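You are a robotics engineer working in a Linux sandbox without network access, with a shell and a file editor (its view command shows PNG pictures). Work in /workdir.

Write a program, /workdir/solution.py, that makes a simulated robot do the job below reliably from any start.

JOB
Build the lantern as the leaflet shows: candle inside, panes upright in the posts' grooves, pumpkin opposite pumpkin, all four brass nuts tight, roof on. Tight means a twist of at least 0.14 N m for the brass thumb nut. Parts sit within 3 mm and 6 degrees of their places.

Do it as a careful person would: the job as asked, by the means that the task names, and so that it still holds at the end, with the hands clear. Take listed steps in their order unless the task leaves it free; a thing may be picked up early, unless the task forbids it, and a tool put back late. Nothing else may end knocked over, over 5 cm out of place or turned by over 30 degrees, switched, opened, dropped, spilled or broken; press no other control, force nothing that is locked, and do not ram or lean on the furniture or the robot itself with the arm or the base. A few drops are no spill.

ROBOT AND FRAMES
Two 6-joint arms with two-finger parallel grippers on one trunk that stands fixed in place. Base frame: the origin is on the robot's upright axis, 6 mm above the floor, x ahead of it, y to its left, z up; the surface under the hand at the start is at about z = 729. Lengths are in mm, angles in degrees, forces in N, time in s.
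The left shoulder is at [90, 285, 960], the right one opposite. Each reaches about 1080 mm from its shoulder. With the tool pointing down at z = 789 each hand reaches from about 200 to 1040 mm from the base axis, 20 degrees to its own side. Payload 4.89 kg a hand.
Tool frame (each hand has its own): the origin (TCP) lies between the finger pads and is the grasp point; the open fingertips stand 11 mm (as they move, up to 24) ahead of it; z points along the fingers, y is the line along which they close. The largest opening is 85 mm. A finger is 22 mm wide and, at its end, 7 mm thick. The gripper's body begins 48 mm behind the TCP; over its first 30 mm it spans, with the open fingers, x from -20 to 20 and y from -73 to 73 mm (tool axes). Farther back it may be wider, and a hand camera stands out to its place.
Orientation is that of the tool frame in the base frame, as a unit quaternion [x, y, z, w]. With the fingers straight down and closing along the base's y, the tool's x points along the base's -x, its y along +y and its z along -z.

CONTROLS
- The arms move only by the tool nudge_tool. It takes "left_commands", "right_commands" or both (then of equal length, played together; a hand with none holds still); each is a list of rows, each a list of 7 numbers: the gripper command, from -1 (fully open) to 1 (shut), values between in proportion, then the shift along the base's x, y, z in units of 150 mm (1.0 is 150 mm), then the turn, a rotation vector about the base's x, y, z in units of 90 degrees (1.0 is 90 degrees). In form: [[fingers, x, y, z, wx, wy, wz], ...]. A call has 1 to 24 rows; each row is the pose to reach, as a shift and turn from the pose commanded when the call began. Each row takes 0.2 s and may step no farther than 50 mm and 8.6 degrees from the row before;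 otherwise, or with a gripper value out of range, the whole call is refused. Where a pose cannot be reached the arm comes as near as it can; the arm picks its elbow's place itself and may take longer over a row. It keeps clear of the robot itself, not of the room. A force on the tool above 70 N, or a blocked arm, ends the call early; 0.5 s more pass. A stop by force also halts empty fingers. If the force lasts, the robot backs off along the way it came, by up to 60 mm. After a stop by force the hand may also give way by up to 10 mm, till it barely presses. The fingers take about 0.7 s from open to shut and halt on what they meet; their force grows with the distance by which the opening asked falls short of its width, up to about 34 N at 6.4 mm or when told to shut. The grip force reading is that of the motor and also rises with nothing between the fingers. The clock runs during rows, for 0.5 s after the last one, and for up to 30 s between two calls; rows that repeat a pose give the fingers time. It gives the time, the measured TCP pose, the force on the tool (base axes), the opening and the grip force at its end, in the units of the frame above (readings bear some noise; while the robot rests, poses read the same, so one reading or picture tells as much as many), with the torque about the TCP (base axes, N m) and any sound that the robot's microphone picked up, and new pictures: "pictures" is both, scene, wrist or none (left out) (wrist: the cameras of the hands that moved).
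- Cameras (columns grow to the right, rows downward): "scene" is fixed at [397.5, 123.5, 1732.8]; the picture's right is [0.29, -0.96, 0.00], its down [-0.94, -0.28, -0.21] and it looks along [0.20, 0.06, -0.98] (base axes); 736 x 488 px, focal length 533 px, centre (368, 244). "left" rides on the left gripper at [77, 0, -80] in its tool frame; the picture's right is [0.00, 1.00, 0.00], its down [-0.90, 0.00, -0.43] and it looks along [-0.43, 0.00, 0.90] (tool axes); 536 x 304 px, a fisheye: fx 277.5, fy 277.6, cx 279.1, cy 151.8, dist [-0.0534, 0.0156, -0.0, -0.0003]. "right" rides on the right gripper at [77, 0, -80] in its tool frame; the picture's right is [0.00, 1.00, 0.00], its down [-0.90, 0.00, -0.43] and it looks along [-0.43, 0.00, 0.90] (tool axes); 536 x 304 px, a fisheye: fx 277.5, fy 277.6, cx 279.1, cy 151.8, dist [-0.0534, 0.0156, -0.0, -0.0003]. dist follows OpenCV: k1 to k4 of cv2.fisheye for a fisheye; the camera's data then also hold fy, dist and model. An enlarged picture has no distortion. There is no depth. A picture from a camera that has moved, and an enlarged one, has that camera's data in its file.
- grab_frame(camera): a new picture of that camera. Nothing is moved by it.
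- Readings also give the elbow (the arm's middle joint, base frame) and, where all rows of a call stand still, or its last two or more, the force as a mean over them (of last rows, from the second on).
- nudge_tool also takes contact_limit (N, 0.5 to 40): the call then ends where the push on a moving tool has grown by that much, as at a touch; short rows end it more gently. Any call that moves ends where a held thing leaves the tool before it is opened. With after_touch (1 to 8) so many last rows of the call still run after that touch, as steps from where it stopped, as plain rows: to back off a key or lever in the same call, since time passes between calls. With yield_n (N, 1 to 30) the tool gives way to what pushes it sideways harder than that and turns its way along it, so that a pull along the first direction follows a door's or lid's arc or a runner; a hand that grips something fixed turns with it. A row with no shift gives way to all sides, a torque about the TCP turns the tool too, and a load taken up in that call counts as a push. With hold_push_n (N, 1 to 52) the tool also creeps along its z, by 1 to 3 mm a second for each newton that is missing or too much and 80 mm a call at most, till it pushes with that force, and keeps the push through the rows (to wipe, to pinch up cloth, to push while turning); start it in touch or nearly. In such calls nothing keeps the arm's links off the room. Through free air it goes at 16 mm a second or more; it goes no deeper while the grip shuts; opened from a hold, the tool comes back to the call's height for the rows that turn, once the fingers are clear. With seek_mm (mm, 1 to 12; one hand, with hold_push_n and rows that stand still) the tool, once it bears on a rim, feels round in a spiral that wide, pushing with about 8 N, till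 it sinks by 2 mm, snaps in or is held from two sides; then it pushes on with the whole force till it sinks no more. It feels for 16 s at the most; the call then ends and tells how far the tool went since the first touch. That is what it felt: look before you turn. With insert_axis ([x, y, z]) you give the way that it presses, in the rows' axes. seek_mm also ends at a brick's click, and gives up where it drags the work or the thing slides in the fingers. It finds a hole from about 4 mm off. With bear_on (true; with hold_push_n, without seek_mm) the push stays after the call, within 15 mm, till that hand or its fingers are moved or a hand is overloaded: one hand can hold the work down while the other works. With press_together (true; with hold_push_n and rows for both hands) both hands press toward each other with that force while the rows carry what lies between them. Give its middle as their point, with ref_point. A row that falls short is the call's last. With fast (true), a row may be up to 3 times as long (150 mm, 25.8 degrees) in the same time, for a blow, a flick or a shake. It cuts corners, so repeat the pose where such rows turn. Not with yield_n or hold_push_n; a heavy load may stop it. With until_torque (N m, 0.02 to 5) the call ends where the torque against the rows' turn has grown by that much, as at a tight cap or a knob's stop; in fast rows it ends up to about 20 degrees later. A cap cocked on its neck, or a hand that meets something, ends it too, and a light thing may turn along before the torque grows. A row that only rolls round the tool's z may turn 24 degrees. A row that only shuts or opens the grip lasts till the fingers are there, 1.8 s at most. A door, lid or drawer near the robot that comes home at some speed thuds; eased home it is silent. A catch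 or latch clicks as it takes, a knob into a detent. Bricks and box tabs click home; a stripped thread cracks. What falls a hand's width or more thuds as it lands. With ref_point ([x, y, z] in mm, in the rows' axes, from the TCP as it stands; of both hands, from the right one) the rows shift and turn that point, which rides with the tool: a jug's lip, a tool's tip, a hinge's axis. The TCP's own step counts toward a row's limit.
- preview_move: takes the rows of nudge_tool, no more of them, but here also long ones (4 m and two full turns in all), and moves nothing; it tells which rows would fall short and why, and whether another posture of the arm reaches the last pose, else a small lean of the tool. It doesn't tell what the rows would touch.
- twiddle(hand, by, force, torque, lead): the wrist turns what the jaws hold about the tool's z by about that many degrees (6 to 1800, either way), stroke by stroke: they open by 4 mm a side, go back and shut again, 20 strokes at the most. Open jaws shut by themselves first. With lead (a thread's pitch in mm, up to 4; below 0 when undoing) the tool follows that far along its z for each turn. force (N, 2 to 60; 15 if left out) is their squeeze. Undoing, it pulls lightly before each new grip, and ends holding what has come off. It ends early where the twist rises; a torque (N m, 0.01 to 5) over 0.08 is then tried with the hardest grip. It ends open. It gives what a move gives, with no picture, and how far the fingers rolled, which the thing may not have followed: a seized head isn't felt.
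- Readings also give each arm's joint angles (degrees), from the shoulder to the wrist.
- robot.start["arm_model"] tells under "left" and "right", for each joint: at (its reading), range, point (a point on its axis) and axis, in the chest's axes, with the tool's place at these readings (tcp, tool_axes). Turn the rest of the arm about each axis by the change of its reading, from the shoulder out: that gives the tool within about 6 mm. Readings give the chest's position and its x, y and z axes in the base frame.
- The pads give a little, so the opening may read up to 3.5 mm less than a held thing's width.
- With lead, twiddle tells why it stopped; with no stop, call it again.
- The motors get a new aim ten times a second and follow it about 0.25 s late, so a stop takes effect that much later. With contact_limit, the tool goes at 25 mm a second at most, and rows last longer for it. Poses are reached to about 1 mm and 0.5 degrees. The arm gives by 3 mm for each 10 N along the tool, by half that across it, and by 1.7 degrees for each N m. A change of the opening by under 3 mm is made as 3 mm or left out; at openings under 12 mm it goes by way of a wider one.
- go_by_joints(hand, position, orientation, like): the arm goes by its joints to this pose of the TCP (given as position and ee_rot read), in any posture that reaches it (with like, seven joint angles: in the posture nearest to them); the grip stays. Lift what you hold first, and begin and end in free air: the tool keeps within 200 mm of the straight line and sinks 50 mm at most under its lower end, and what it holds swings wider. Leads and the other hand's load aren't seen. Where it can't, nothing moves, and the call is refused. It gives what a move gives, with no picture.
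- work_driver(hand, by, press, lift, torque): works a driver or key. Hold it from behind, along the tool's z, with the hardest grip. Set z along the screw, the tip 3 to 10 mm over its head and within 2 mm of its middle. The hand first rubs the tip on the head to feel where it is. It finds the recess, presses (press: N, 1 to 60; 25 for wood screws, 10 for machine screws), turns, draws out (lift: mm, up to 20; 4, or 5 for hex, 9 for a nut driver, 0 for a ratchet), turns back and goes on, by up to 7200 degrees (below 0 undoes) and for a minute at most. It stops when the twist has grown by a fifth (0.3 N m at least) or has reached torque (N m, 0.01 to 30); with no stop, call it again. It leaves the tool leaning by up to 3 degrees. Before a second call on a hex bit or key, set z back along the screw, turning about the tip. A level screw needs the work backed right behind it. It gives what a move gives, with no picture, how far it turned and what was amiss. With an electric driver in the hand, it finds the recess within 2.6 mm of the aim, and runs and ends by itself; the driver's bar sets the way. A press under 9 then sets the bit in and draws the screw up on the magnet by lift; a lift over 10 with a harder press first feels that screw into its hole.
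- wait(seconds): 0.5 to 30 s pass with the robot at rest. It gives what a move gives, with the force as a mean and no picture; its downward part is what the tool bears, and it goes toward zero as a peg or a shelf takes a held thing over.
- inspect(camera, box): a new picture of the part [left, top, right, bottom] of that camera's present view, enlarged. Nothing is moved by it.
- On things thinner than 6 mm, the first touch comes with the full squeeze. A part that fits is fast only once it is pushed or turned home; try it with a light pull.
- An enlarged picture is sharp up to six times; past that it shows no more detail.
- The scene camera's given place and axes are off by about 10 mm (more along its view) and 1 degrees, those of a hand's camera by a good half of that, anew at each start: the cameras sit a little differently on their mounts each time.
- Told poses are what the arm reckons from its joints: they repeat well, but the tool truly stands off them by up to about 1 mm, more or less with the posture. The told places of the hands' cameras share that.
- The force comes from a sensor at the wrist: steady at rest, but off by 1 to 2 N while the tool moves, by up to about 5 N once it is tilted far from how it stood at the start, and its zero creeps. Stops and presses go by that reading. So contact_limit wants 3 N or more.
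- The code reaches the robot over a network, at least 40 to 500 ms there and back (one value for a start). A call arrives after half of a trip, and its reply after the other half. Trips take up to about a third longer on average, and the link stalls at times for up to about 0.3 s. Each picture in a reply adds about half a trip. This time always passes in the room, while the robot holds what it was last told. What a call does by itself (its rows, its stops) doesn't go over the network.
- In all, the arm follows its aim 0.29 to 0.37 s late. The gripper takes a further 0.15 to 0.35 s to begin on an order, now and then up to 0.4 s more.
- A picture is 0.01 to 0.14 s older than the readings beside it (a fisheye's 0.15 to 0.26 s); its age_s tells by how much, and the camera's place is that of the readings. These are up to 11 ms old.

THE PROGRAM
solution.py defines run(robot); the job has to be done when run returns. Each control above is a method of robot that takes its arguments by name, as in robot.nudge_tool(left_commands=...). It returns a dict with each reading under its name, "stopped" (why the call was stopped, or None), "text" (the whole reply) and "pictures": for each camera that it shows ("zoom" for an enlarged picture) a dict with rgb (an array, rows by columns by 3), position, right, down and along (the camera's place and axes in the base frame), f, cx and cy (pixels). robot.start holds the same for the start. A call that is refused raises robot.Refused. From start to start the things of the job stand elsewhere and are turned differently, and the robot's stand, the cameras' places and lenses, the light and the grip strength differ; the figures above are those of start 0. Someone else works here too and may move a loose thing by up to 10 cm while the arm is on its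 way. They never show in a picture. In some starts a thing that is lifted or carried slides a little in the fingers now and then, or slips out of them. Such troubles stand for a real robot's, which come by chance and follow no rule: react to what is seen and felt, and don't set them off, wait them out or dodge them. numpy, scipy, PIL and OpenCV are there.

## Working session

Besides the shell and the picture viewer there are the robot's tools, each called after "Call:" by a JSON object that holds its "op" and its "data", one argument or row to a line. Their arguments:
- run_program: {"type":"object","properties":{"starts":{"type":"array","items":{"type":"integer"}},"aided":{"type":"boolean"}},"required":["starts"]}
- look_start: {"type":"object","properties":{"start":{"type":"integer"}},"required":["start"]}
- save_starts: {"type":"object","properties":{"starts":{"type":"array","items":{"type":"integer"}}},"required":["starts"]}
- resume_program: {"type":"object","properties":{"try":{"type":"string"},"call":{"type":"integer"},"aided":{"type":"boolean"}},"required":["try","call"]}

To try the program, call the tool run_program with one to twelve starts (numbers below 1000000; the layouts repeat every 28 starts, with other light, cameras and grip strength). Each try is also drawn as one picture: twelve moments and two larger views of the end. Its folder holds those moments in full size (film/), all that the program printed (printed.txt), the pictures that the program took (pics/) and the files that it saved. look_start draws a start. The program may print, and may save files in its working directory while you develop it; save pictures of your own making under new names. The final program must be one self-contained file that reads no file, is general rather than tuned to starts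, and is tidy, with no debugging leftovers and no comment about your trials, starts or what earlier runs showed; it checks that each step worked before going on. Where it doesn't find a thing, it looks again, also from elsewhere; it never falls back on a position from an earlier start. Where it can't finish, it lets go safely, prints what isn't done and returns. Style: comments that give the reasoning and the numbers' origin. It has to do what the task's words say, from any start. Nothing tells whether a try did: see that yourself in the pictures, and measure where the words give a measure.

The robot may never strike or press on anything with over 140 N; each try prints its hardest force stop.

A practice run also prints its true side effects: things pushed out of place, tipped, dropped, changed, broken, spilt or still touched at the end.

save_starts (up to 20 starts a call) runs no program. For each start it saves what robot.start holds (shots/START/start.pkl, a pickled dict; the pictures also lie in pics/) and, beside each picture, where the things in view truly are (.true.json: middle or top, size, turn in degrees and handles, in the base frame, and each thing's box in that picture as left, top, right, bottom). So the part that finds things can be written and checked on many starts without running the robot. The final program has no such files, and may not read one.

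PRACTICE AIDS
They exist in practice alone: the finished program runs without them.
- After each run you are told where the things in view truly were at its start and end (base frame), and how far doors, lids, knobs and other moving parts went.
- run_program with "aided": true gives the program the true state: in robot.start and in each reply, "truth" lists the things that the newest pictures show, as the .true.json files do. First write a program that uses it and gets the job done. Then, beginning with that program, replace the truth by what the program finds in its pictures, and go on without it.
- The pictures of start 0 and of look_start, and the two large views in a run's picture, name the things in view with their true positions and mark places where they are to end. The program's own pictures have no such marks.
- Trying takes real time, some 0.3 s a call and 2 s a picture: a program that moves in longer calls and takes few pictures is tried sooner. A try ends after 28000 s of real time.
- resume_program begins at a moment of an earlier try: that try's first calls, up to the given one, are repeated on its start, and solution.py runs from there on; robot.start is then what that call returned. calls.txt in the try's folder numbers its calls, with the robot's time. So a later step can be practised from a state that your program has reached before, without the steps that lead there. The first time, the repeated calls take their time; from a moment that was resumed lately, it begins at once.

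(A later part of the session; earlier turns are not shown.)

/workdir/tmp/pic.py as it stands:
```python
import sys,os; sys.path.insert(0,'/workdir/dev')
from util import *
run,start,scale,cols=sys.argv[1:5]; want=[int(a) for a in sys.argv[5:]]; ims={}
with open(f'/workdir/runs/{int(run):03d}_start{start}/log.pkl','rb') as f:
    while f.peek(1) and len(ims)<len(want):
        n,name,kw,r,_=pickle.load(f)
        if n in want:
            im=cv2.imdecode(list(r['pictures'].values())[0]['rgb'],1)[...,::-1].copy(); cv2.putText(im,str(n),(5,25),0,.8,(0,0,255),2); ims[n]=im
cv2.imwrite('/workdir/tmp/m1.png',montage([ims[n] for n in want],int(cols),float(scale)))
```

View /workdir/tmp/m1.png

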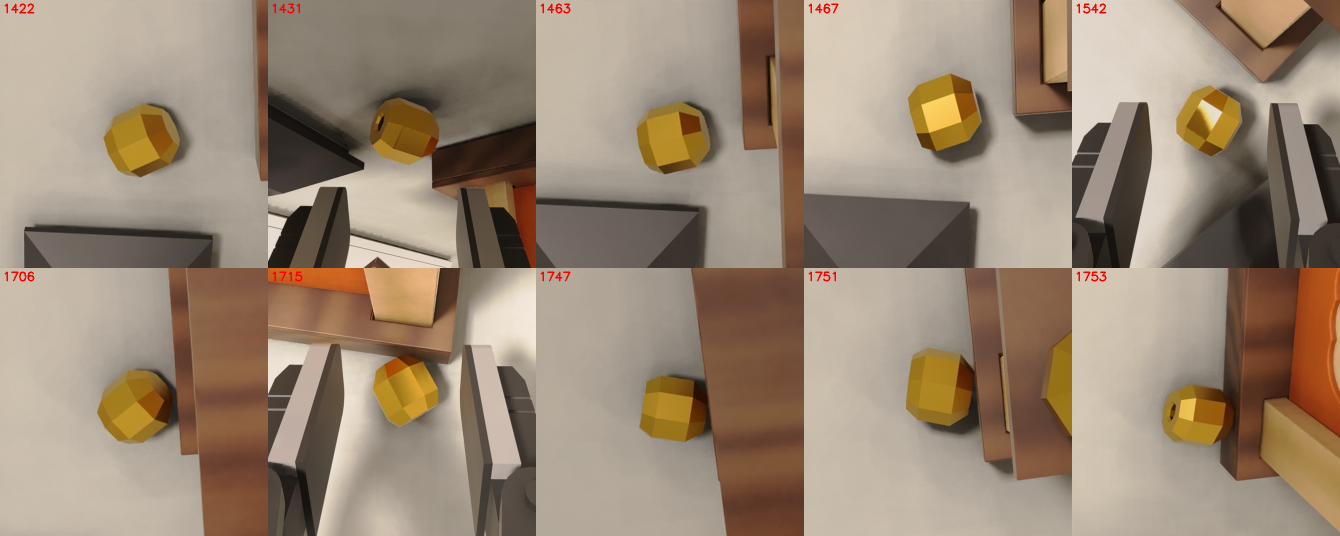

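```bash
cd /workdir && awk '($1>=205 && $1<=300)' runs/034_start91/notes.txt | grep -v -E "checkpoint" | cut -c1-200; echo; awk '($1>=955 && $1<=1000)' runs/034_start93/notes.txt | grep -v -E "checkpoint" | cut -c1-200; echo;  awk '($1>=780 && $1<=1075)' runs/034_start92/notes.txt | grep -v -E "checkpoint| 0.00 \[" | cut -c1-160; python tmp/pic.py 34 91 0.5 5 207 215 229 237 276; cp tmp/m1.png tmp/m2.png;  python tmp/pic.py 34 92 0.5 5 469 655 968 1043 1052; python -c "
import cv2,numpy as np
cv2.imwrite('tmp/m1.png',np.vstack([cv2.imread('tmp/m2.png'),cv2.imread('tmp/m1.png')]))"
```

```text
205   strays 0.98 [794.40 215.57 760.47] 0.19 [797.04 393.28 876.47]
207 post? 0.84 0.87 [755.10 173.15 750.50 -99.09 -43.75 -99.09] 90.00
208   drag -2.25 [796.73 226.23 784.88 30.00 0.00 -0.00 0.00] [22.96 -55.43]
211   dragged [819.69 170.79 784.10 30.00 0.00 -0.00 0.00] [-1.10 2.10 4.30]
213   strays 0.98 [794.40 215.57 760.47] 0.19 [797.04 393.28 876.47]
215 post? 0.65 0.73 [765.74 167.85 750.42 -99.18 -43.66 -99.18] 90.00
221   anyhow 0.85 [759.88 161.41 750.28 -98.95 -43.83 -99.33] 89.85
222   drag -18.81 [801.51 214.48 784.85 0.00 0.00 -0.00 0.00] [-22.96 55.43]
225   dragged [778.55 269.91 783.90 0.00 0.00 -0.00 0.00] [-0.10 -0.60 -0.30]
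227   strays 0.98 [794.40 215.57 760.47] 0.19 [797.04 393.28 876.47]
229 post? 0.83 0.82 [757.83 169.82 750.54 -99.12 -43.72 -99.12] 90.00
230   drag -3.69 [799.50 222.88 784.93 -30.00 -0.00 -0.00 0.00] [-42.43 -42.43]
233   dragged [757.07 180.45 783.90 -30.00 -0.00 -0.00 0.00] [0.80 0.90 2.50]
235   strays 0.98 [794.40 215.57 760.47] 0.19 [797.04 393.28 876.47]
237 post? 0.38 0.45 [753.69 170.17 750.45 -99.18 -43.66 -99.18] 90.00
243   anyhow 0.69 [833.64 181.04 759.50 72.30 -164.07 3.91] 177.41
243   cost inf
274   strays 0.99 [764.33 182.47 760.47] 0.39 [768.88 348.69 888.47]
276 post? 0.94 0.89 [721.68 134.91 750.42 -99.16 -43.68 -99.16] 90.00
282   anyhow 0.88 [721.72 135.08 750.28 -99.28 -43.58 -99.24] 90.02
282   cost 21.49 [729.63 143.69 766.85 47.40 33.12 -30.46 0.00] [498.25 218.57 818.48 0.00 0.00 44.98 -0.00]
285   again 0.73 [0.70 -0.12 0.05 0.13 -0.01 0.00]
288   gripped 20.10 [-0.10 0.17 0.31 0.02 0.11 -0.07] [1.45 0.67 0.68]
292   load [-1.09 0.45 -1.10 0.16 0.00 0.01] 0.50 0.83 [0.05 -0.03 -0.13 0.11 -3.62 0.16] 20.10
292   foot 0.87 [-0.01 -0.00 -0.01]
294   lowered [0.00 0.00] [0.21 -0.16] -0.51 [-0.05 0.03 0.17]
296   strays 0.99 [764.33 182.47 760.47] 0.39 [768.88 348.69 888.47]
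298 post? 0.20 0.05 [729.17 217.63 750.47 34.11 85.23 -34.11] 90.00

957   strays 0.41 [596.55 174.20 774.95] 0.33 [623.85 255.47 874.95]
959 post? 0.35 0.24 [600.37 181.30 726.97 -0.00 -0.00 -173.51] 0.00
965   anyhow 0.63 [607.60 160.29 784.58 165.46 -68.19 8.55] 174.46
966   drag -1.33 [620.21 156.98 810.13 -90.00 -0.00 0.00 0.00] [-55.43 -22.96]
969   dragged [607.90 151.60 818.60 -89.84 0.08 -0.57 0.00] [-0.90 0.10 0.10]
971   strays 0.41 [596.55 174.20 774.95] 0.33 [623.85 255.47 874.95]
973 post? 0.36 0.11 [584.81 184.12 726.95 0.00 0.00 87.74] 0.00
979   anyhow 0.40 [604.12 163.72 768.90 116.92 103.27 18.70] 153.39
981 post? 0.27 0.33 [622.89 264.26 726.95 -0.00 -0.00 -169.87] 0.00
987   anyhow 0.34 [625.97 269.07 726.89 4.26 0.89 -160.75] 3.06
989 post? 0.42 0.05 [616.71 188.60 736.90 90.48 52.62 -90.48] 90.00
995   anyhow 0.27 [649.31 201.37 721.51 -7.47 -10.21 137.30] 9.82
997 post? 0.78 0.99 [775.28 201.57 737.04 106.31 35.10 -106.31] 90.00
997   cost 15.00 [758.70 189.29 755.30 36.54 -11.91 16.07 0.00] [404.67 85.38 755.21 60.00 -17.32 10.00 0.00]
1000   again 0.96 [-0.38 -0.10 0.36 -0.02 0.01 -0.00]

781   strays 0.33 [703.62 94.62 808.90] 0.26 [610.85 280.46 800.89]
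783 post? 0.30 0.03 [707.60 84.82 740.89 -0.00 -0.00 -98.06] 0.00
792 post? 0.60 0.27 [594.96 -353.55 750.89 88.31 54.63 -88.31] 90.00
798   anyhow 0.45 [614.19 -397.29 748.66 -125.05 5.15 125.53] 89.80
801 post? 0.28 0.23 [452.30 270.49 740.89 0.00 0.00 -78.45] 0.00
807   anyhow 0.26 [456.44 281.24 784.06 -125.79 101.07 -17.69] 158.38
809 post? 0.35 0.27 [847.98 158.13 740.87 0.00 0.00 176.39] 0.00
854   strays 0.37 [703.62 94.62 808.90] 0.18 [610.95 280.16 800.89]
856 post? 0.31 0.02 [707.29 85.11 740.89 -0.00 -0.00 -97.99] 0.00
865 post? 0.55 0.29 [553.30 -433.84 750.88 -47.80 80.49 47.80] 90.00
871   anyhow 0.49 [524.34 -390.49 750.72 3.24 89.95 -3.29] 89.99
874 post? 0.28 0.03 [833.23 162.60 740.91 0.00 0.00 64.92] 0.00
889   anyhow 0.53 [614.43 -396.78 750.19 -126.00 3.82 124.12] 90.85
890   drag -7.08 [592.48 -390.22 784.38 120.00 0.00 0.00 -0.00] [22.96 55.43]
893   dragged [615.45 -334.79 783.80 120.00 0.00 0.00 -0.00] [-0.70 -0.30 0.40]
895   strays 0.37 [703.62 94.62 808.90] 0.18 [610.95 280.16 800.89]
898 post? 0.27 0.05 [706.97 84.94 740.90 0.00 0.00 171.74] 0.00
907 post? 0.19 0.01 [586.89 -291.79 750.88 72.58 67.10 -72.58] 90.00
913   anyhow 0.22 [580.53 -398.48 774.45 -165.92 6.31 -1.23] 166.01
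916 post? 0.32 0.22 [831.86 159.81 740.90 0.00 0.00 -87.34] 0.00
922   anyhow 0.25 [859.97 177.60 699.70 -31.60 -3.86 173.73] 20.76
931   anyhow 0.50 [613.37 -397.08 758.24 -88.77 -75.76 63.20] 107.32
957   strays 0.30 [703.62 94.62 808.90] 0.23 [622.75 286.27 784.89]
959 post? 0.27 0.05 [707.19 84.96 740.88 0.00 0.00 171.68] 0.00
968 post? 0.59 0.32 [599.40 -355.39 750.89 89.20 53.82 -89.20] 90.00
974   anyhow 0.43 [524.98 -390.05 750.58 3.52 89.96 -3.54] 90.01
977 post? 0.31 0.30 [848.01 158.08 740.88 0.00 0.00 176.78] 0.00
983   anyhow 0.30 [830.71 174.73 782.76 -114.68 116.93 -17.61] 160.43
992   anyhow 0.30 [537.88 -393.05 749.83 -8.26 5.83 -4.68] 10.11
1024   strays 0.33 [703.62 94.62 808.90] 0.24 [610.25 279.66 800.89]
1026 post? 0.27 0.24 [706.79 85.01 740.89 0.00 0.00 172.08] 0.00
1034 post? 0.31 0.25 [848.19 158.06 740.89 0.00 0.00 176.82] 0.00
1043 post? 0.60 0.31 [599.43 -355.20 750.89 89.08 53.93 -89.08] 90.00
1049   anyhow 0.44 [525.11 -389.95 750.58 3.50 89.96 -3.52] 90.01
1052 post? 0.92 0.52 [621.26 171.40 751.00 -127.08 0.45 127.08] 90.00
1058   anyhow 0.80 [620.98 171.43 751.13 -127.10 0.45 127.07] 90.01
1058   cost 24.35 [568.35 171.79 769.37 -0.40 0.13 20.00 -0.00] [388.68 119.33 769.14 60.00 -17.33 10.01 0.00]
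1061   again 0.74 [0.01 0.05 -0.43 0.05 0.00 0.00]
1066   gripped 20.00 [-0.05 -0.22 -0.09 -0.10 0.19 0.20] [1.14 0.16 0.18]
1070   load [0.29 -0.03 0.11 -0.10 -0.00 0.29] 0.71 0.73 [-0.30 -0.02 0.37 0.04 2.24 -0.02] 20.00
1075   lowered [0.00 0.00] [-0.17 -0.20] -0.03 [0.12 -0.03 -0.28]
```

View /workdir/tmp/m1.png

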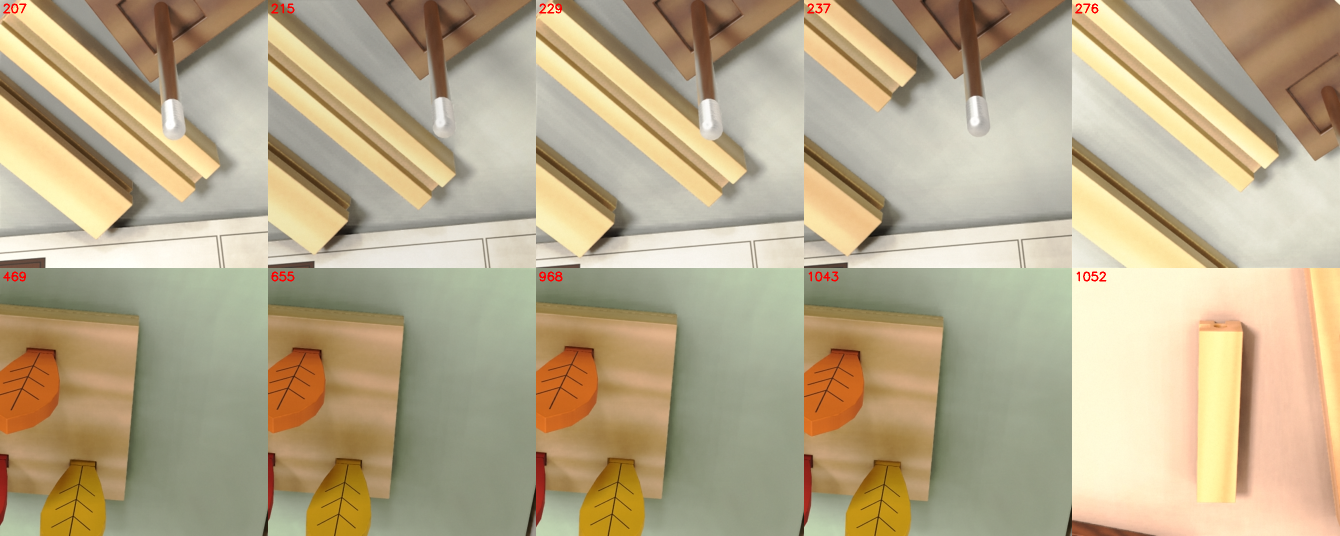

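```bash
cd /workdir && wc -l src/* && cat dev/build.sh
```

```text
    25 src/00_head.py
   411 src/10_geometry.py
   169 src/20_view.py
   262 src/25_fit.py
   227 src/30_arm.py
   150 src/35_kit.py
   799 src/40_job.py
  2043 total
#!/bin/bash
# usage: build.sh [extra files]  -> solution.py ; lib.py is the plain library
cd /workdir; cat src/*.py > dev/lib.py; cat src/*.py "$@" > solution.py; python3 -m py_compile solution.py
```

```bash
cd /workdir && sed -n 1,420p src/40_job.py
```

```text
# ---------------------------------------------------------------- the job

# Heights over the table.
SWEEP = 285.0   # the TCP for wide pictures; the leaflet leans back out of its way
LOOK = 220.0    # the TCP for a first close picture
CRUISE = 180.0  # the TCP of an empty hand: its tips clear the finished lantern
CARRY = 155.0   # the foot of a part that is carried over things: 20 over the nuts
LOW = 45.0      # that of one that is carried between them: 20 over the rack, and a little more
# Places on the table are reckoned from the middle of the leaflet's foot.
SWEEP_ROWS = (-380.0, -220.0, -60.0)  # each picture shows some 300 mm of the table's depth
SWEEP_WIDTH = 540.0
NEXT_TABLE = -410.0  # about there, within 80 mm, begins someone else's kit

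MAX_LEAN = 56.0  # any more, and the wrist comes down to the table


class Hunch:
    """Odds on how far beside its measured place an opening truly is, as the tries tell them."""

    PLAY = 0.55
    OFFSETS = np.moveaxis(np.mgrid[-30:31, -30:31], 0, -1) / 10

    def __init__(self, middle, doubt):
        self.odds = (1 + (norm(self.OFFSETS - middle, axis=2) / doubt) ** 2 / 3) ** -3

    def caught_at(self, offset):
        self.odds *= 1 - 0.9 * np.exp(-(norm(self.OFFSETS - offset, axis=2) / self.PLAY) ** 4)

    def dragged_at(self, offset, drag):
        """Where a part pulls the lantern along, its play has run out: the opening lies back from there."""
        self.odds *= 1.1 - np.tanh(4 * (self.OFFSETS - offset) @ drag)

    def best_try(self):
        chances = ndimage.gaussian_filter(self.odds, 4.0)  # the play and the arm's scatter together
        return self.OFFSETS.reshape(-1, 2)[chances.argmax()]


class Job:
    def __init__(self, robot):
        self.table = 735.0   # the stated height, till the camera has measured it
        # The robot may stand side-on to the table, which the scene camera looks at. Then only
        # the nearer arm works; else the left one builds, and the right one hands things over.
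        scene = robot.start["pictures"]["scene"]
        spot = scene["position"] + np.array(scene["along"]) * (self.table - scene["position"][2]) / scene["along"][2]
        facing = turn(z=-90 * np.sign(spot[1]) * (abs(spot[1]) > 2 * spot[0]))
        self.corner = Thing(CORNER, pose())
        left, right = (Hand(robot, side, facing, self.corner) for side in ("left", "right"))
        self.hands = [hand for hand in (left, right) if hand.shoulder[0] > 0]
        self.builder, self.hand = self.hands[0], self.hands[-1]
        self.robot, self.left, self.right = robot, left, right  # DEV
        # Till the leaflet is seen, it is taken to stand between the hands, short of their full stretch.
        between = max(left.tool[1, 3] - SWEEP_WIDTH / 2, right.tool[1, 3] + 180)
        self.corner.place = pose(max(800, apply(facing, spot)[0]), between, self.table)
        self.lantern = Thing(BASE, pose())  # the base with all that is built on it
        self.built = [(BASE, pose())]       # each shape with its seat
        self.chart = None    # the last sweep
        self.loose = []      # what it suggests is on the table, likeliest first
        self.rack = None     # of the panes
        self.foreign = np.zeros((0, 3))  # points on the nearest things of that other kit
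        self.tried = []      # the hand's places for grasps that came to nothing
        self.open_seats = {shape: list(seats) for shape, seats in STEPS.items()}
        self.setbacks = 0    # since the last part went in
        self.faults = []

    # -- getting about

    def over(self, place, height):
        return raised(place, self.table + height - place[2, 3])

    def aloft(self, thing):
        """The thing's place, raised to the height at which it is carried."""
        return raised(thing.place, self.table + CARRY - thing.corners[:, 2].min())

    def from_leaflet(self, points):
        return apply(inv(self.corner.place), points)

    def travel(self, place, rest=1):
        """Up, across and down; parts may lie beside the leaflet, so the way leads round its front."""
        hand = self.hand
        ends = [self.over(end, max(CRUISE, end[2, 3] - self.table)) for end in (hand.aim, place)]
        detour = [pose(*-self.corner.place[:2, 0] * max(0, self.from_leaflet(end[:3, 3])[0] + 20)) @ end for end in ends]
        hand.go(ends[0], *detour, ends[1], place, step=30 if hand.load else ROW_MM, rest=rest)

    def park(self):
        """Out to the hand's own side, where the other arm can pass."""
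        aside = 30 if self.hand is self.builder else -180
        self.travel(self.over(tool_pose(self.hand.shoulder + [300, aside, 0], 0), SWEEP + 80), rest=0)

    def use(self, hand):
        if hand is not self.hand:
            self.park()
            self.hand = hand

    def hand_for(self, point):
        """The hand that reaches straight down there, else the nearer one, which will have to lean."""
        for hand in self.hands:
            if hand.reaches(self.over(tool_pose(point, 0), LOOK)):
                return hand
        return min(self.hands, key=lambda hand: hand.stretch(point))

    def parts(self):
        return [Thing(shape, self.lantern.place @ seat) for shape, seat in self.built]

    def around(self, thing, radius=250):
        """What may hide it or be in the way; a false hint in its very place does neither."""
        return [other for other in self.loose + self.parts()
                if other is not thing and norm(other.middle - thing.middle) < radius
                and other.distance(thing.middle) > 0 and thing.distance(other.middle) > 0]

    # -- finding things

    def station(self, point):
        """The hand's place for a picture from there. Where no hand gets, it leans out with its camera ahead."""
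        hand, heading = self.hand, self.hand.heading(point)
        if any(other.stretch(point) < Hand.STRAIGHT_DOWN + 50 for other in self.hands):
            return hand.nearest_station(tool_pose(point, 0))
        return hand.nearest_station(tool_pose(point, heading - 155, -35 * pose(yaw=heading)[:3, 1]))

    def sweep(self, attempt=0):
        """Wide pictures from a grid over the table; later attempts shift it."""
        hand, views = self.hand, []
        shift = np.array([(0, 0, SWEEP), (-80, 0, SWEEP), (-40, -120, SWEEP)][attempt % 3])
        columns = np.linspace(SWEEP_WIDTH / 2, -SWEEP_WIDTH / 2, 4 + attempt % 2)
        for x in SWEEP_ROWS:
            for y in columns:
                self.travel(self.station(apply(self.corner.place, shift + (x, y, 0))), rest=2)
                views.append(hand.wide_view())
            columns = columns[::-1]
        self.chart = TableMap(views, self.table)

    def find_leaflet(self):
        score, place = best([(0.0, None), *self.chart.candidates(LEAFLET, pose(), [("print", 37), ("print", 101)],
                                                                 np.arange(-25, 26))])
        self.note("leaflet", score, untwist(place))
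        if score > 0.45:  # one column off, it would match by about 0.35
            self.corner.place = place
        return score > 0.45

    def credit(self, thing):
        """How far a hint may be trusted, from 0 to 1. The leaflet pictures all parts, and the
        rack looks like lying posts between its panes."""
        alike = [self.lantern] * (thing.shape is not BASE) + [self.rack] * (thing.shape is POST)
        if self.corner.distance(thing.corners).min() < -14 or any(other and other.covers(thing) for other in alike):
            return 0.0
        astray = max(0, NEXT_TABLE - self.from_leaflet(thing.middle)[1])
        return (1.0 if thing.upright else 0.8) / (1 + astray / 60)

    def hints(self, shape):
        """Places where the last sweep shows the shape's colours, likeliest first."""
        found = [(score * self.credit(Thing(shape, place)), Thing(shape, place))
                 for rest, sections in RESTS[shape] if sections
                 for score, place in self.chart.candidates(shape, rest, sections, np.arange(0, 180, 7.5))]
        hints = []
        for score, thing in sorted(found, key=lambda entry: -entry[0]):
            if score > 0.1 and not any(thing.overlaps(other) for other in hints):
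                hints.append(thing)
        return hints

    def strays(self, shape):
        """Hints for a part that has fallen onto the lantern or the rack."""
        known = self.parts() + [thing for thing in self.loose if thing.upright]
        found = [self.chart.surplus(shape.colour, site, known) for site in (self.lantern, self.rack) if site]
        self.note("  strays", *[x for share, point in found for x in (share, point)])
        return [Thing(shape, pose(*point - shape.middle)) for share, point in found if share > 0.3]

    def take_stock(self):
        self.loose = self.hints(RACK)[:1]
        self.rack = next(iter(self.loose), None)
        for shape, seats in self.open_seats.items():
            self.loose += self.hints(shape)[:len(seats) - (self.hand.load is shape)]
        points = self.chart.filled()
        own = [norm((points - thing.middle)[:, :2], axis=1) < thing.radius + 15 for thing in (*self.loose, self.lantern)]
        self.foreign = points[~np.any(own, axis=0) & (abs(self.from_leaflet(points)[:, 1] - NEXT_TABLE + 50) < 120)]

    def survey(self, attempt=0):
        self.use(self.builder)
        self.sweep(attempt)
        self.take_stock()

    def look_at(self, thing, offset=(-40, 0, 0)):
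        x, y, _ = thing.middle + offset
        self.travel(self.station(np.array([x, y, self.table + (SWEEP if self.hand.load else LOOK)])))

    def find_lantern(self):
        """Of its four quarter turns, which look alike, the one nearest to its last is taken."""
        shape, yaw = self.lantern.shape, yaw_of(self.lantern.place)
        doubt = ON_TABLE if self.hand.calibrated else (8, 8, 15, 1, 1, 5)
        for attempt in range(3):
            self.sweep(attempt)
            self.find_leaflet()
            for hint in self.hints(BASE)[:4]:
                thing = Thing(shape, pose(*hint.place[:3, 3], yaw))
                self.look_at(thing)
                view = self.hand.close_view(thing.corners, 30)
                heights = (0,) if self.hand.calibrated else (-14, 0, 14)
                quality, place = best(recognise(view, Thing(shape, raised(thing.place, height)), 28,
                                                all_turns(shape), doubt, view.held) for height in heights)
                self.note("lantern?", quality, untwist(place))
                if quality > (0.55 if shape is BASE else 0.45):
                    self.lantern.place = tilted_like(pose(), place)
                    return
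        raise Setback("the lantern's base is not to be seen")

    def calibrate(self, thing):
        """Finds how the camera sits on the hand, from pictures of one thing taken from all round.

        Turning the hand tells the camera's sideways place, leaning it the camera's height, and
        changing the distance and stepping aside tell its direction.
        """
        hand, views, places = self.hand, [], []
        stations = [(280, 0, 0, 0), (250, -70, 0, 0), (300, -130, 0, 0), (330, -60, 25, 0), (300, 0, 0, 120),
                    (420, 0, 0, 0), (300, 0, -15, 0), (330, 0, 30, 0), (300, 0, 0, -120), (330, 60, 25, 0),
                    (300, 130, 0, 0), (250, 70, 0, 0), (220, 0, 0, 0)]
        for distance, yaw, lean, aside in stations:
            tool = turn(z=yaw) @ turn(y=-lean) @ FINGERS_DOWN
            tool[:3, 3] = thing.place[:3, 3] + BASE.middle - apply(tool @ hand.mount, [-aside, 0, distance])
            if not hand.reaches(tool, spare=15):
                continue
            hand.go(tool, rest=2)
            view = hand.close_view(thing.corners, 20)
            quality, place = recognise(view, thing, 20, [0], (8, 8, 15, 1, 1, 0.5))
            if quality > 0.5:
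                views.append(view)
                places.append(place)
                thing.place = tilted_like(thing.place, place)
        if len(views) < 6:
            raise Setback(f"the {thing.shape.name} was lost from sight while the camera was calibrated")
        hand.mount_error, thing.place = solve_mount(views, places, thing)
        hand.calibrated = True
        self.note("calibrated", len(views), untwist(hand.mount_error), untwist(thing.place))

    def prepare(self):
        self.use(self.builder)
        self.find_lantern()
        self.calibrate(self.lantern)
        self.table = self.lantern.place[2, 3]
        self.sweep()
        self.find_leaflet()
        self.take_stock()
        if not self.prepared():
            self.loose.append(self.lantern)
            self.fetch(self.lantern)
            self.lantern = self.loose[0]
            self.survey()

    def prepared(self):
        """Whether the parts are seen, and the base is so near that the hand comes straight down on every rod."""
        return self.loose and self.builder.stretch(self.lantern.middle) < Hand.STRAIGHT_DOWN - 60

    def confirm(self, thing):
        """Looks closely whether a hint is that part, and measures where and how it rests."""
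        self.use(self.hand_for(thing.middle))
        hand, shape, blockers = self.hand, thing.shape, self.around(thing)
        span, doubt = (14, ON_TABLE) if hand.calibrated else (26, (8, 8, 15, 1, 1, 5))
        self.look_at(thing)
        views = [hand.close_view(thing.corners, span + 6)]
        quality, place = best(fit_rests(views[0], thing, self.table, span, doubt, blockers))
        share = colour_share(views, Thing(shape, place), blockers)
        self.note(shape.name + "?", quality, share, untwist(place), tilt_of(place))
        if not hand.calibrated:
            if quality < 0.5 or share < 0.35:
                return False
            thing.place = place
            self.calibrate(thing)
            return self.confirm(thing)
        # One picture won't do for a doubtful fit, nor tell the ends of a fallen nut apart.
        doubtful = quality < 0.72 or share < 0.35
        if doubtful or self.setbacks > 1 or (shape is NUT and tilt_of(place) > 3):
            if views[0].coloured(shape.colour).mean() < 0.015:  # a part fills 3 % of the picture at least
                return False
            for offset in ((-20, 110, 0), (80, 0, 0), (-20, -110, 0)):
                self.look_at(thing, offset)
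                views.append(hand.close_view(thing.corners, 28))
            quality, place = fit_anyhow(views, thing, self.table, blockers)
            self.note("  anyhow", quality, untwist(place), tilt_of(place))
            if quality < (0.6 if doubtful and self.setbacks < 2 else 0.5):
                return False
        thing.place = place
        if shape in (POST, FRAME) and tilt_of(place) > 100:  # these are the same either way up
            thing.place = place @ pose(*2 * shape.middle, 90) @ turn(x=180)
        if shape is POST and thing.upright:
            thing.place = match_grooves(views[0], thing.place)
        if shape in PANES and not thing.upright:
            thing.place = match_motif(views, thing)
        return True

    def failures(self, thing):
        return sum(thing.distance(apply(place, 15 * UP)) < 10 for place in self.tried)

    def find(self, shape):
        def ease(thing):  # one close neighbour leaves a way to grip it, two may not
            gaps = sorted([norm(other.middle - thing.middle) for other in self.around(thing)] + [70, 70])
            return min(70, gaps[1]) + 50 * thing.upright - 60 * self.failures(thing)

        known = sorted((thing for thing in self.loose if thing.shape is shape), key=ease, reverse=True)
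        guesses = known[:1]  # if that is gone, it may be in the way elsewhere, which calls for a new survey
        if self.setbacks:
            guesses = self.strays(shape) + known + self.hints(shape)[len(known):][:min(self.setbacks, 4)]
        for thing in guesses:
            confirmed = self.confirm(thing)
            self.loose = [thing] * confirmed + [other for other in self.loose if other is not thing]
            if confirmed:
                return thing
        raise Setback(f"the {shape.name} is not where it was looked for")

    def measure_lantern(self, *newcomers):
        """It stands loose on the table, and gives way to every part that goes in."""
        view = self.hand.close_view(self.lantern.corners)
        blockers, doubt = [*self.loose, *view.held, *newcomers], (4, 4, 0.02, 0.005, 0.005, 3)
        for span, turns in ((4, [0]), (20, np.arange(-21, 22, 1.5))):
            quality, place = recognise(view, self.lantern, span, turns, doubt, blockers)
            self.note("  lantern", quality, untwist(inv(self.lantern.place) @ place)[[0, 1, 5]])
            if quality > 0.42:
                self.lantern.place = place
                return view
        return None

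    # -- handling parts

    def awkwardness(self, place, grasp, obstacles):
        """What speaks against a pose of the hand: a camera that is turned away from the robot,
        a lean, and little room: a gap of 4 mm counts 8, none at all 18."""
        hand, body = self.hand, Thing(gripper_shape(round(grasp.width)), place).corners
        if (180 - tilt_of(place) > MAX_LEAN or body[:, 2].min() < self.table - 0.7
                or not all(hand.reaches(raised(place, lift), opening=grasp.opening)
                           for lift in (0, self.table + CRUISE + 60 - place[2, 3]))):
            return np.inf
        yaw, *lean = hand.coordinates(place)[3:]
        return ((yaw / 90) ** 2 + (norm(lean) / 45) ** 2
                + max(0, 12 - hand.clearance(place, grasp.opening, obstacles)) ** 2 / 8)

    def best_way(self, grasp, targets, obstacles):
        """The awkwardness and the number of the target to which that grasp brings a part best."""
        return min(((self.awkwardness(target @ grasp.place, grasp, obstacles), number)
                    for number, target in enumerate(targets)), default=(np.inf, 0))

    def obstacles(self, thing=None):
        """Points on all things but that one."""
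        others = self.around(thing, np.inf) if thing else [*self.loose, self.lantern]
        return np.vstack([self.foreign, *(other.skin for other in others)])

    def free_spots(self, thing):
        """A few bare places, roomy and near the thing, that both this hand and the left one reach."""
        radius, taken = thing.radius, self.obstacles(thing)[::5, :2]
        rated, spots = [], []
        for spot, room in self.chart.bare_spots():
            x, y, _ = self.from_leaflet([*spot, 0])
            if room > radius and SWEEP_ROWS[0] - 40 < x < -radius - 60 and abs(y) < -NEXT_TABLE - 80:
                room = min(room, norm(taken - spot, axis=1).min(), radius + 90)
                rated.append((room - 0.05 * norm(spot - thing.middle[:2]), *spot))
        for _, *spot in sorted(rated, reverse=True):
            above = self.over(tool_pose((*spot, 0), 0), LOOK)
            if (len(spots) < 4 and all(norm(np.subtract(spot, other)) > 80 for other in spots)
                    and self.builder.reaches(above, max(40, radius)) and self.hand.reaches(above, spare=20)):
                spots.append(spot)
        return spots

    def stopovers(self, thing, tilts, spin):
        """Where a part may be set down with one of these tilts. It is laid flat only so that
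        the hand can come at it from its top end next time."""
        beds = [pose(*spot, self.table, yaw) for spot in self.free_spots(thing) for yaw in range(0, 360, 30)]
        if 90 in tilts:
            obstacles, next_time = self.obstacles(thing), tool_pose((30, 0, 30), 0, (0, 45, 0))
            beds = [bed for bed in beds if self.awkwardness(bed @ next_time, GRASPS[CANDLE][0], obstacles) < 3]
        return [bed @ tipped(thing.shape, tilt, spin) for tilt in tilts for bed in beds]

    def plan(self, thing):
        """The least awkward grasp, if any, and the part's stopover if it cannot go straight to a seat."""
        shape, obstacles = thing.shape, self.obstacles(thing)
        fallen = None if thing.upright else FALLEN.get(shape)
        grasps, picking = GRASPS[shape] + (fallen.grasps(thing) if fallen else []), {}
        for grasp in grasps:
            place = thing.place @ grasp.place
            repeats = sum(abs(untwist(inv(earlier) @ place)).max() < 8 for earlier in self.tried)
            picking[grasp] = grasp.risk + 3 * repeats + self.awkwardness(place, grasp, obstacles)
        if fallen and min(picking.values()) + 5 * self.failures(thing) > 18:
            return None, None

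        def best_pair(grasps, targets):
            least, pair = np.inf, (None, None)
            for grasp in sorted(grasps, key=picking.get):
                if picking[grasp] < least - 0.5:
                    placing, number = self.best_way(grasp, targets, obstacles)
                    if picking[grasp] + placing < least:
                        least, pair = picking[grasp] + placing, (grasp, targets[number])
            return least, pair

        seats = [self.lantern.place @ way for _, way in self.ways_in(shape) if self.hand is self.builder]
        _, (grasp, _) = best_pair([grasp for grasp in grasps if grasp.straight], seats)
        least, choice = picking.get(grasp, np.inf), (grasp, None)
        # A stopover counts extra; the more so, the less it does to stand the part up.
        ways = [(4, fallen.stands), (14, [90]), (24, [tilt_of(thing.place)])] if fallen else [(4, [0])]
        for extra, tilts in ways:
            if extra < least:
                cost, pair = best_pair(grasps, self.stopovers(thing, tilts, fallen.spin(thing) if fallen else 0))
                if extra + cost < least:
                    least, choice = extra + cost, pair
        self.note("  cost", least, *([self.hand.coordinates(place @ choice[0].place) for place in (thing.place, choice[1])] if choice[1] is not None else []))
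        return choice

    def drag_out(self, thing):
        """Presses the shut fingers on a fallen part and draws it out of a place too tight for a grasp."""
        hand, obstacles, skin, ways = self.hand, self.obstacles(thing), thing.skin, []
        spots = thing.middle + 0.5 * (thing.corners[::1 + len(thing.corners) // 9] - thing.middle)
        for spot, yaw in itertools.product(spots, range(0, 360, 30)):
            top = skin[norm((skin - spot)[:, :2], axis=1) < 10, 2].max(initial=spot[2])
            place = tool_pose((*spot[:2], top + fingertip(0)), yaw)
            ways.append((-self.awkwardness(place, FINGERTIPS, obstacles), place))
        merit, place = best(ways)
        if thing.upright or np.isinf(merit):
            raise Setback(f"the {thing.shape.name} cannot be gripped where it is")
        hand.set_fingers(0)
        pulls = [[pose(*distance * way) for distance in (10, 30, 60)] for way in polygon(1.0, 16)]
        pull = max(pulls, key=lambda shifts: sum(
            min(30, self.room(shift @ place, Thing(thing.shape, shift @ thing.place), obstacles)) for shift in shifts))[-1]
        self.note("  drag", merit, hand.coordinates(place), pull[:2, 3])
        self.travel(self.over(place, CRUISE), rest=0)
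        hand.feel(raised(place, -10))
        hand.play(hand.path(hand.aim, pull @ raised(hand.aim, -1), step=3), contact_limit=3 * TOUCH)
        self.note("  dragged", hand.coordinates(hand.aim), hand.force)
```

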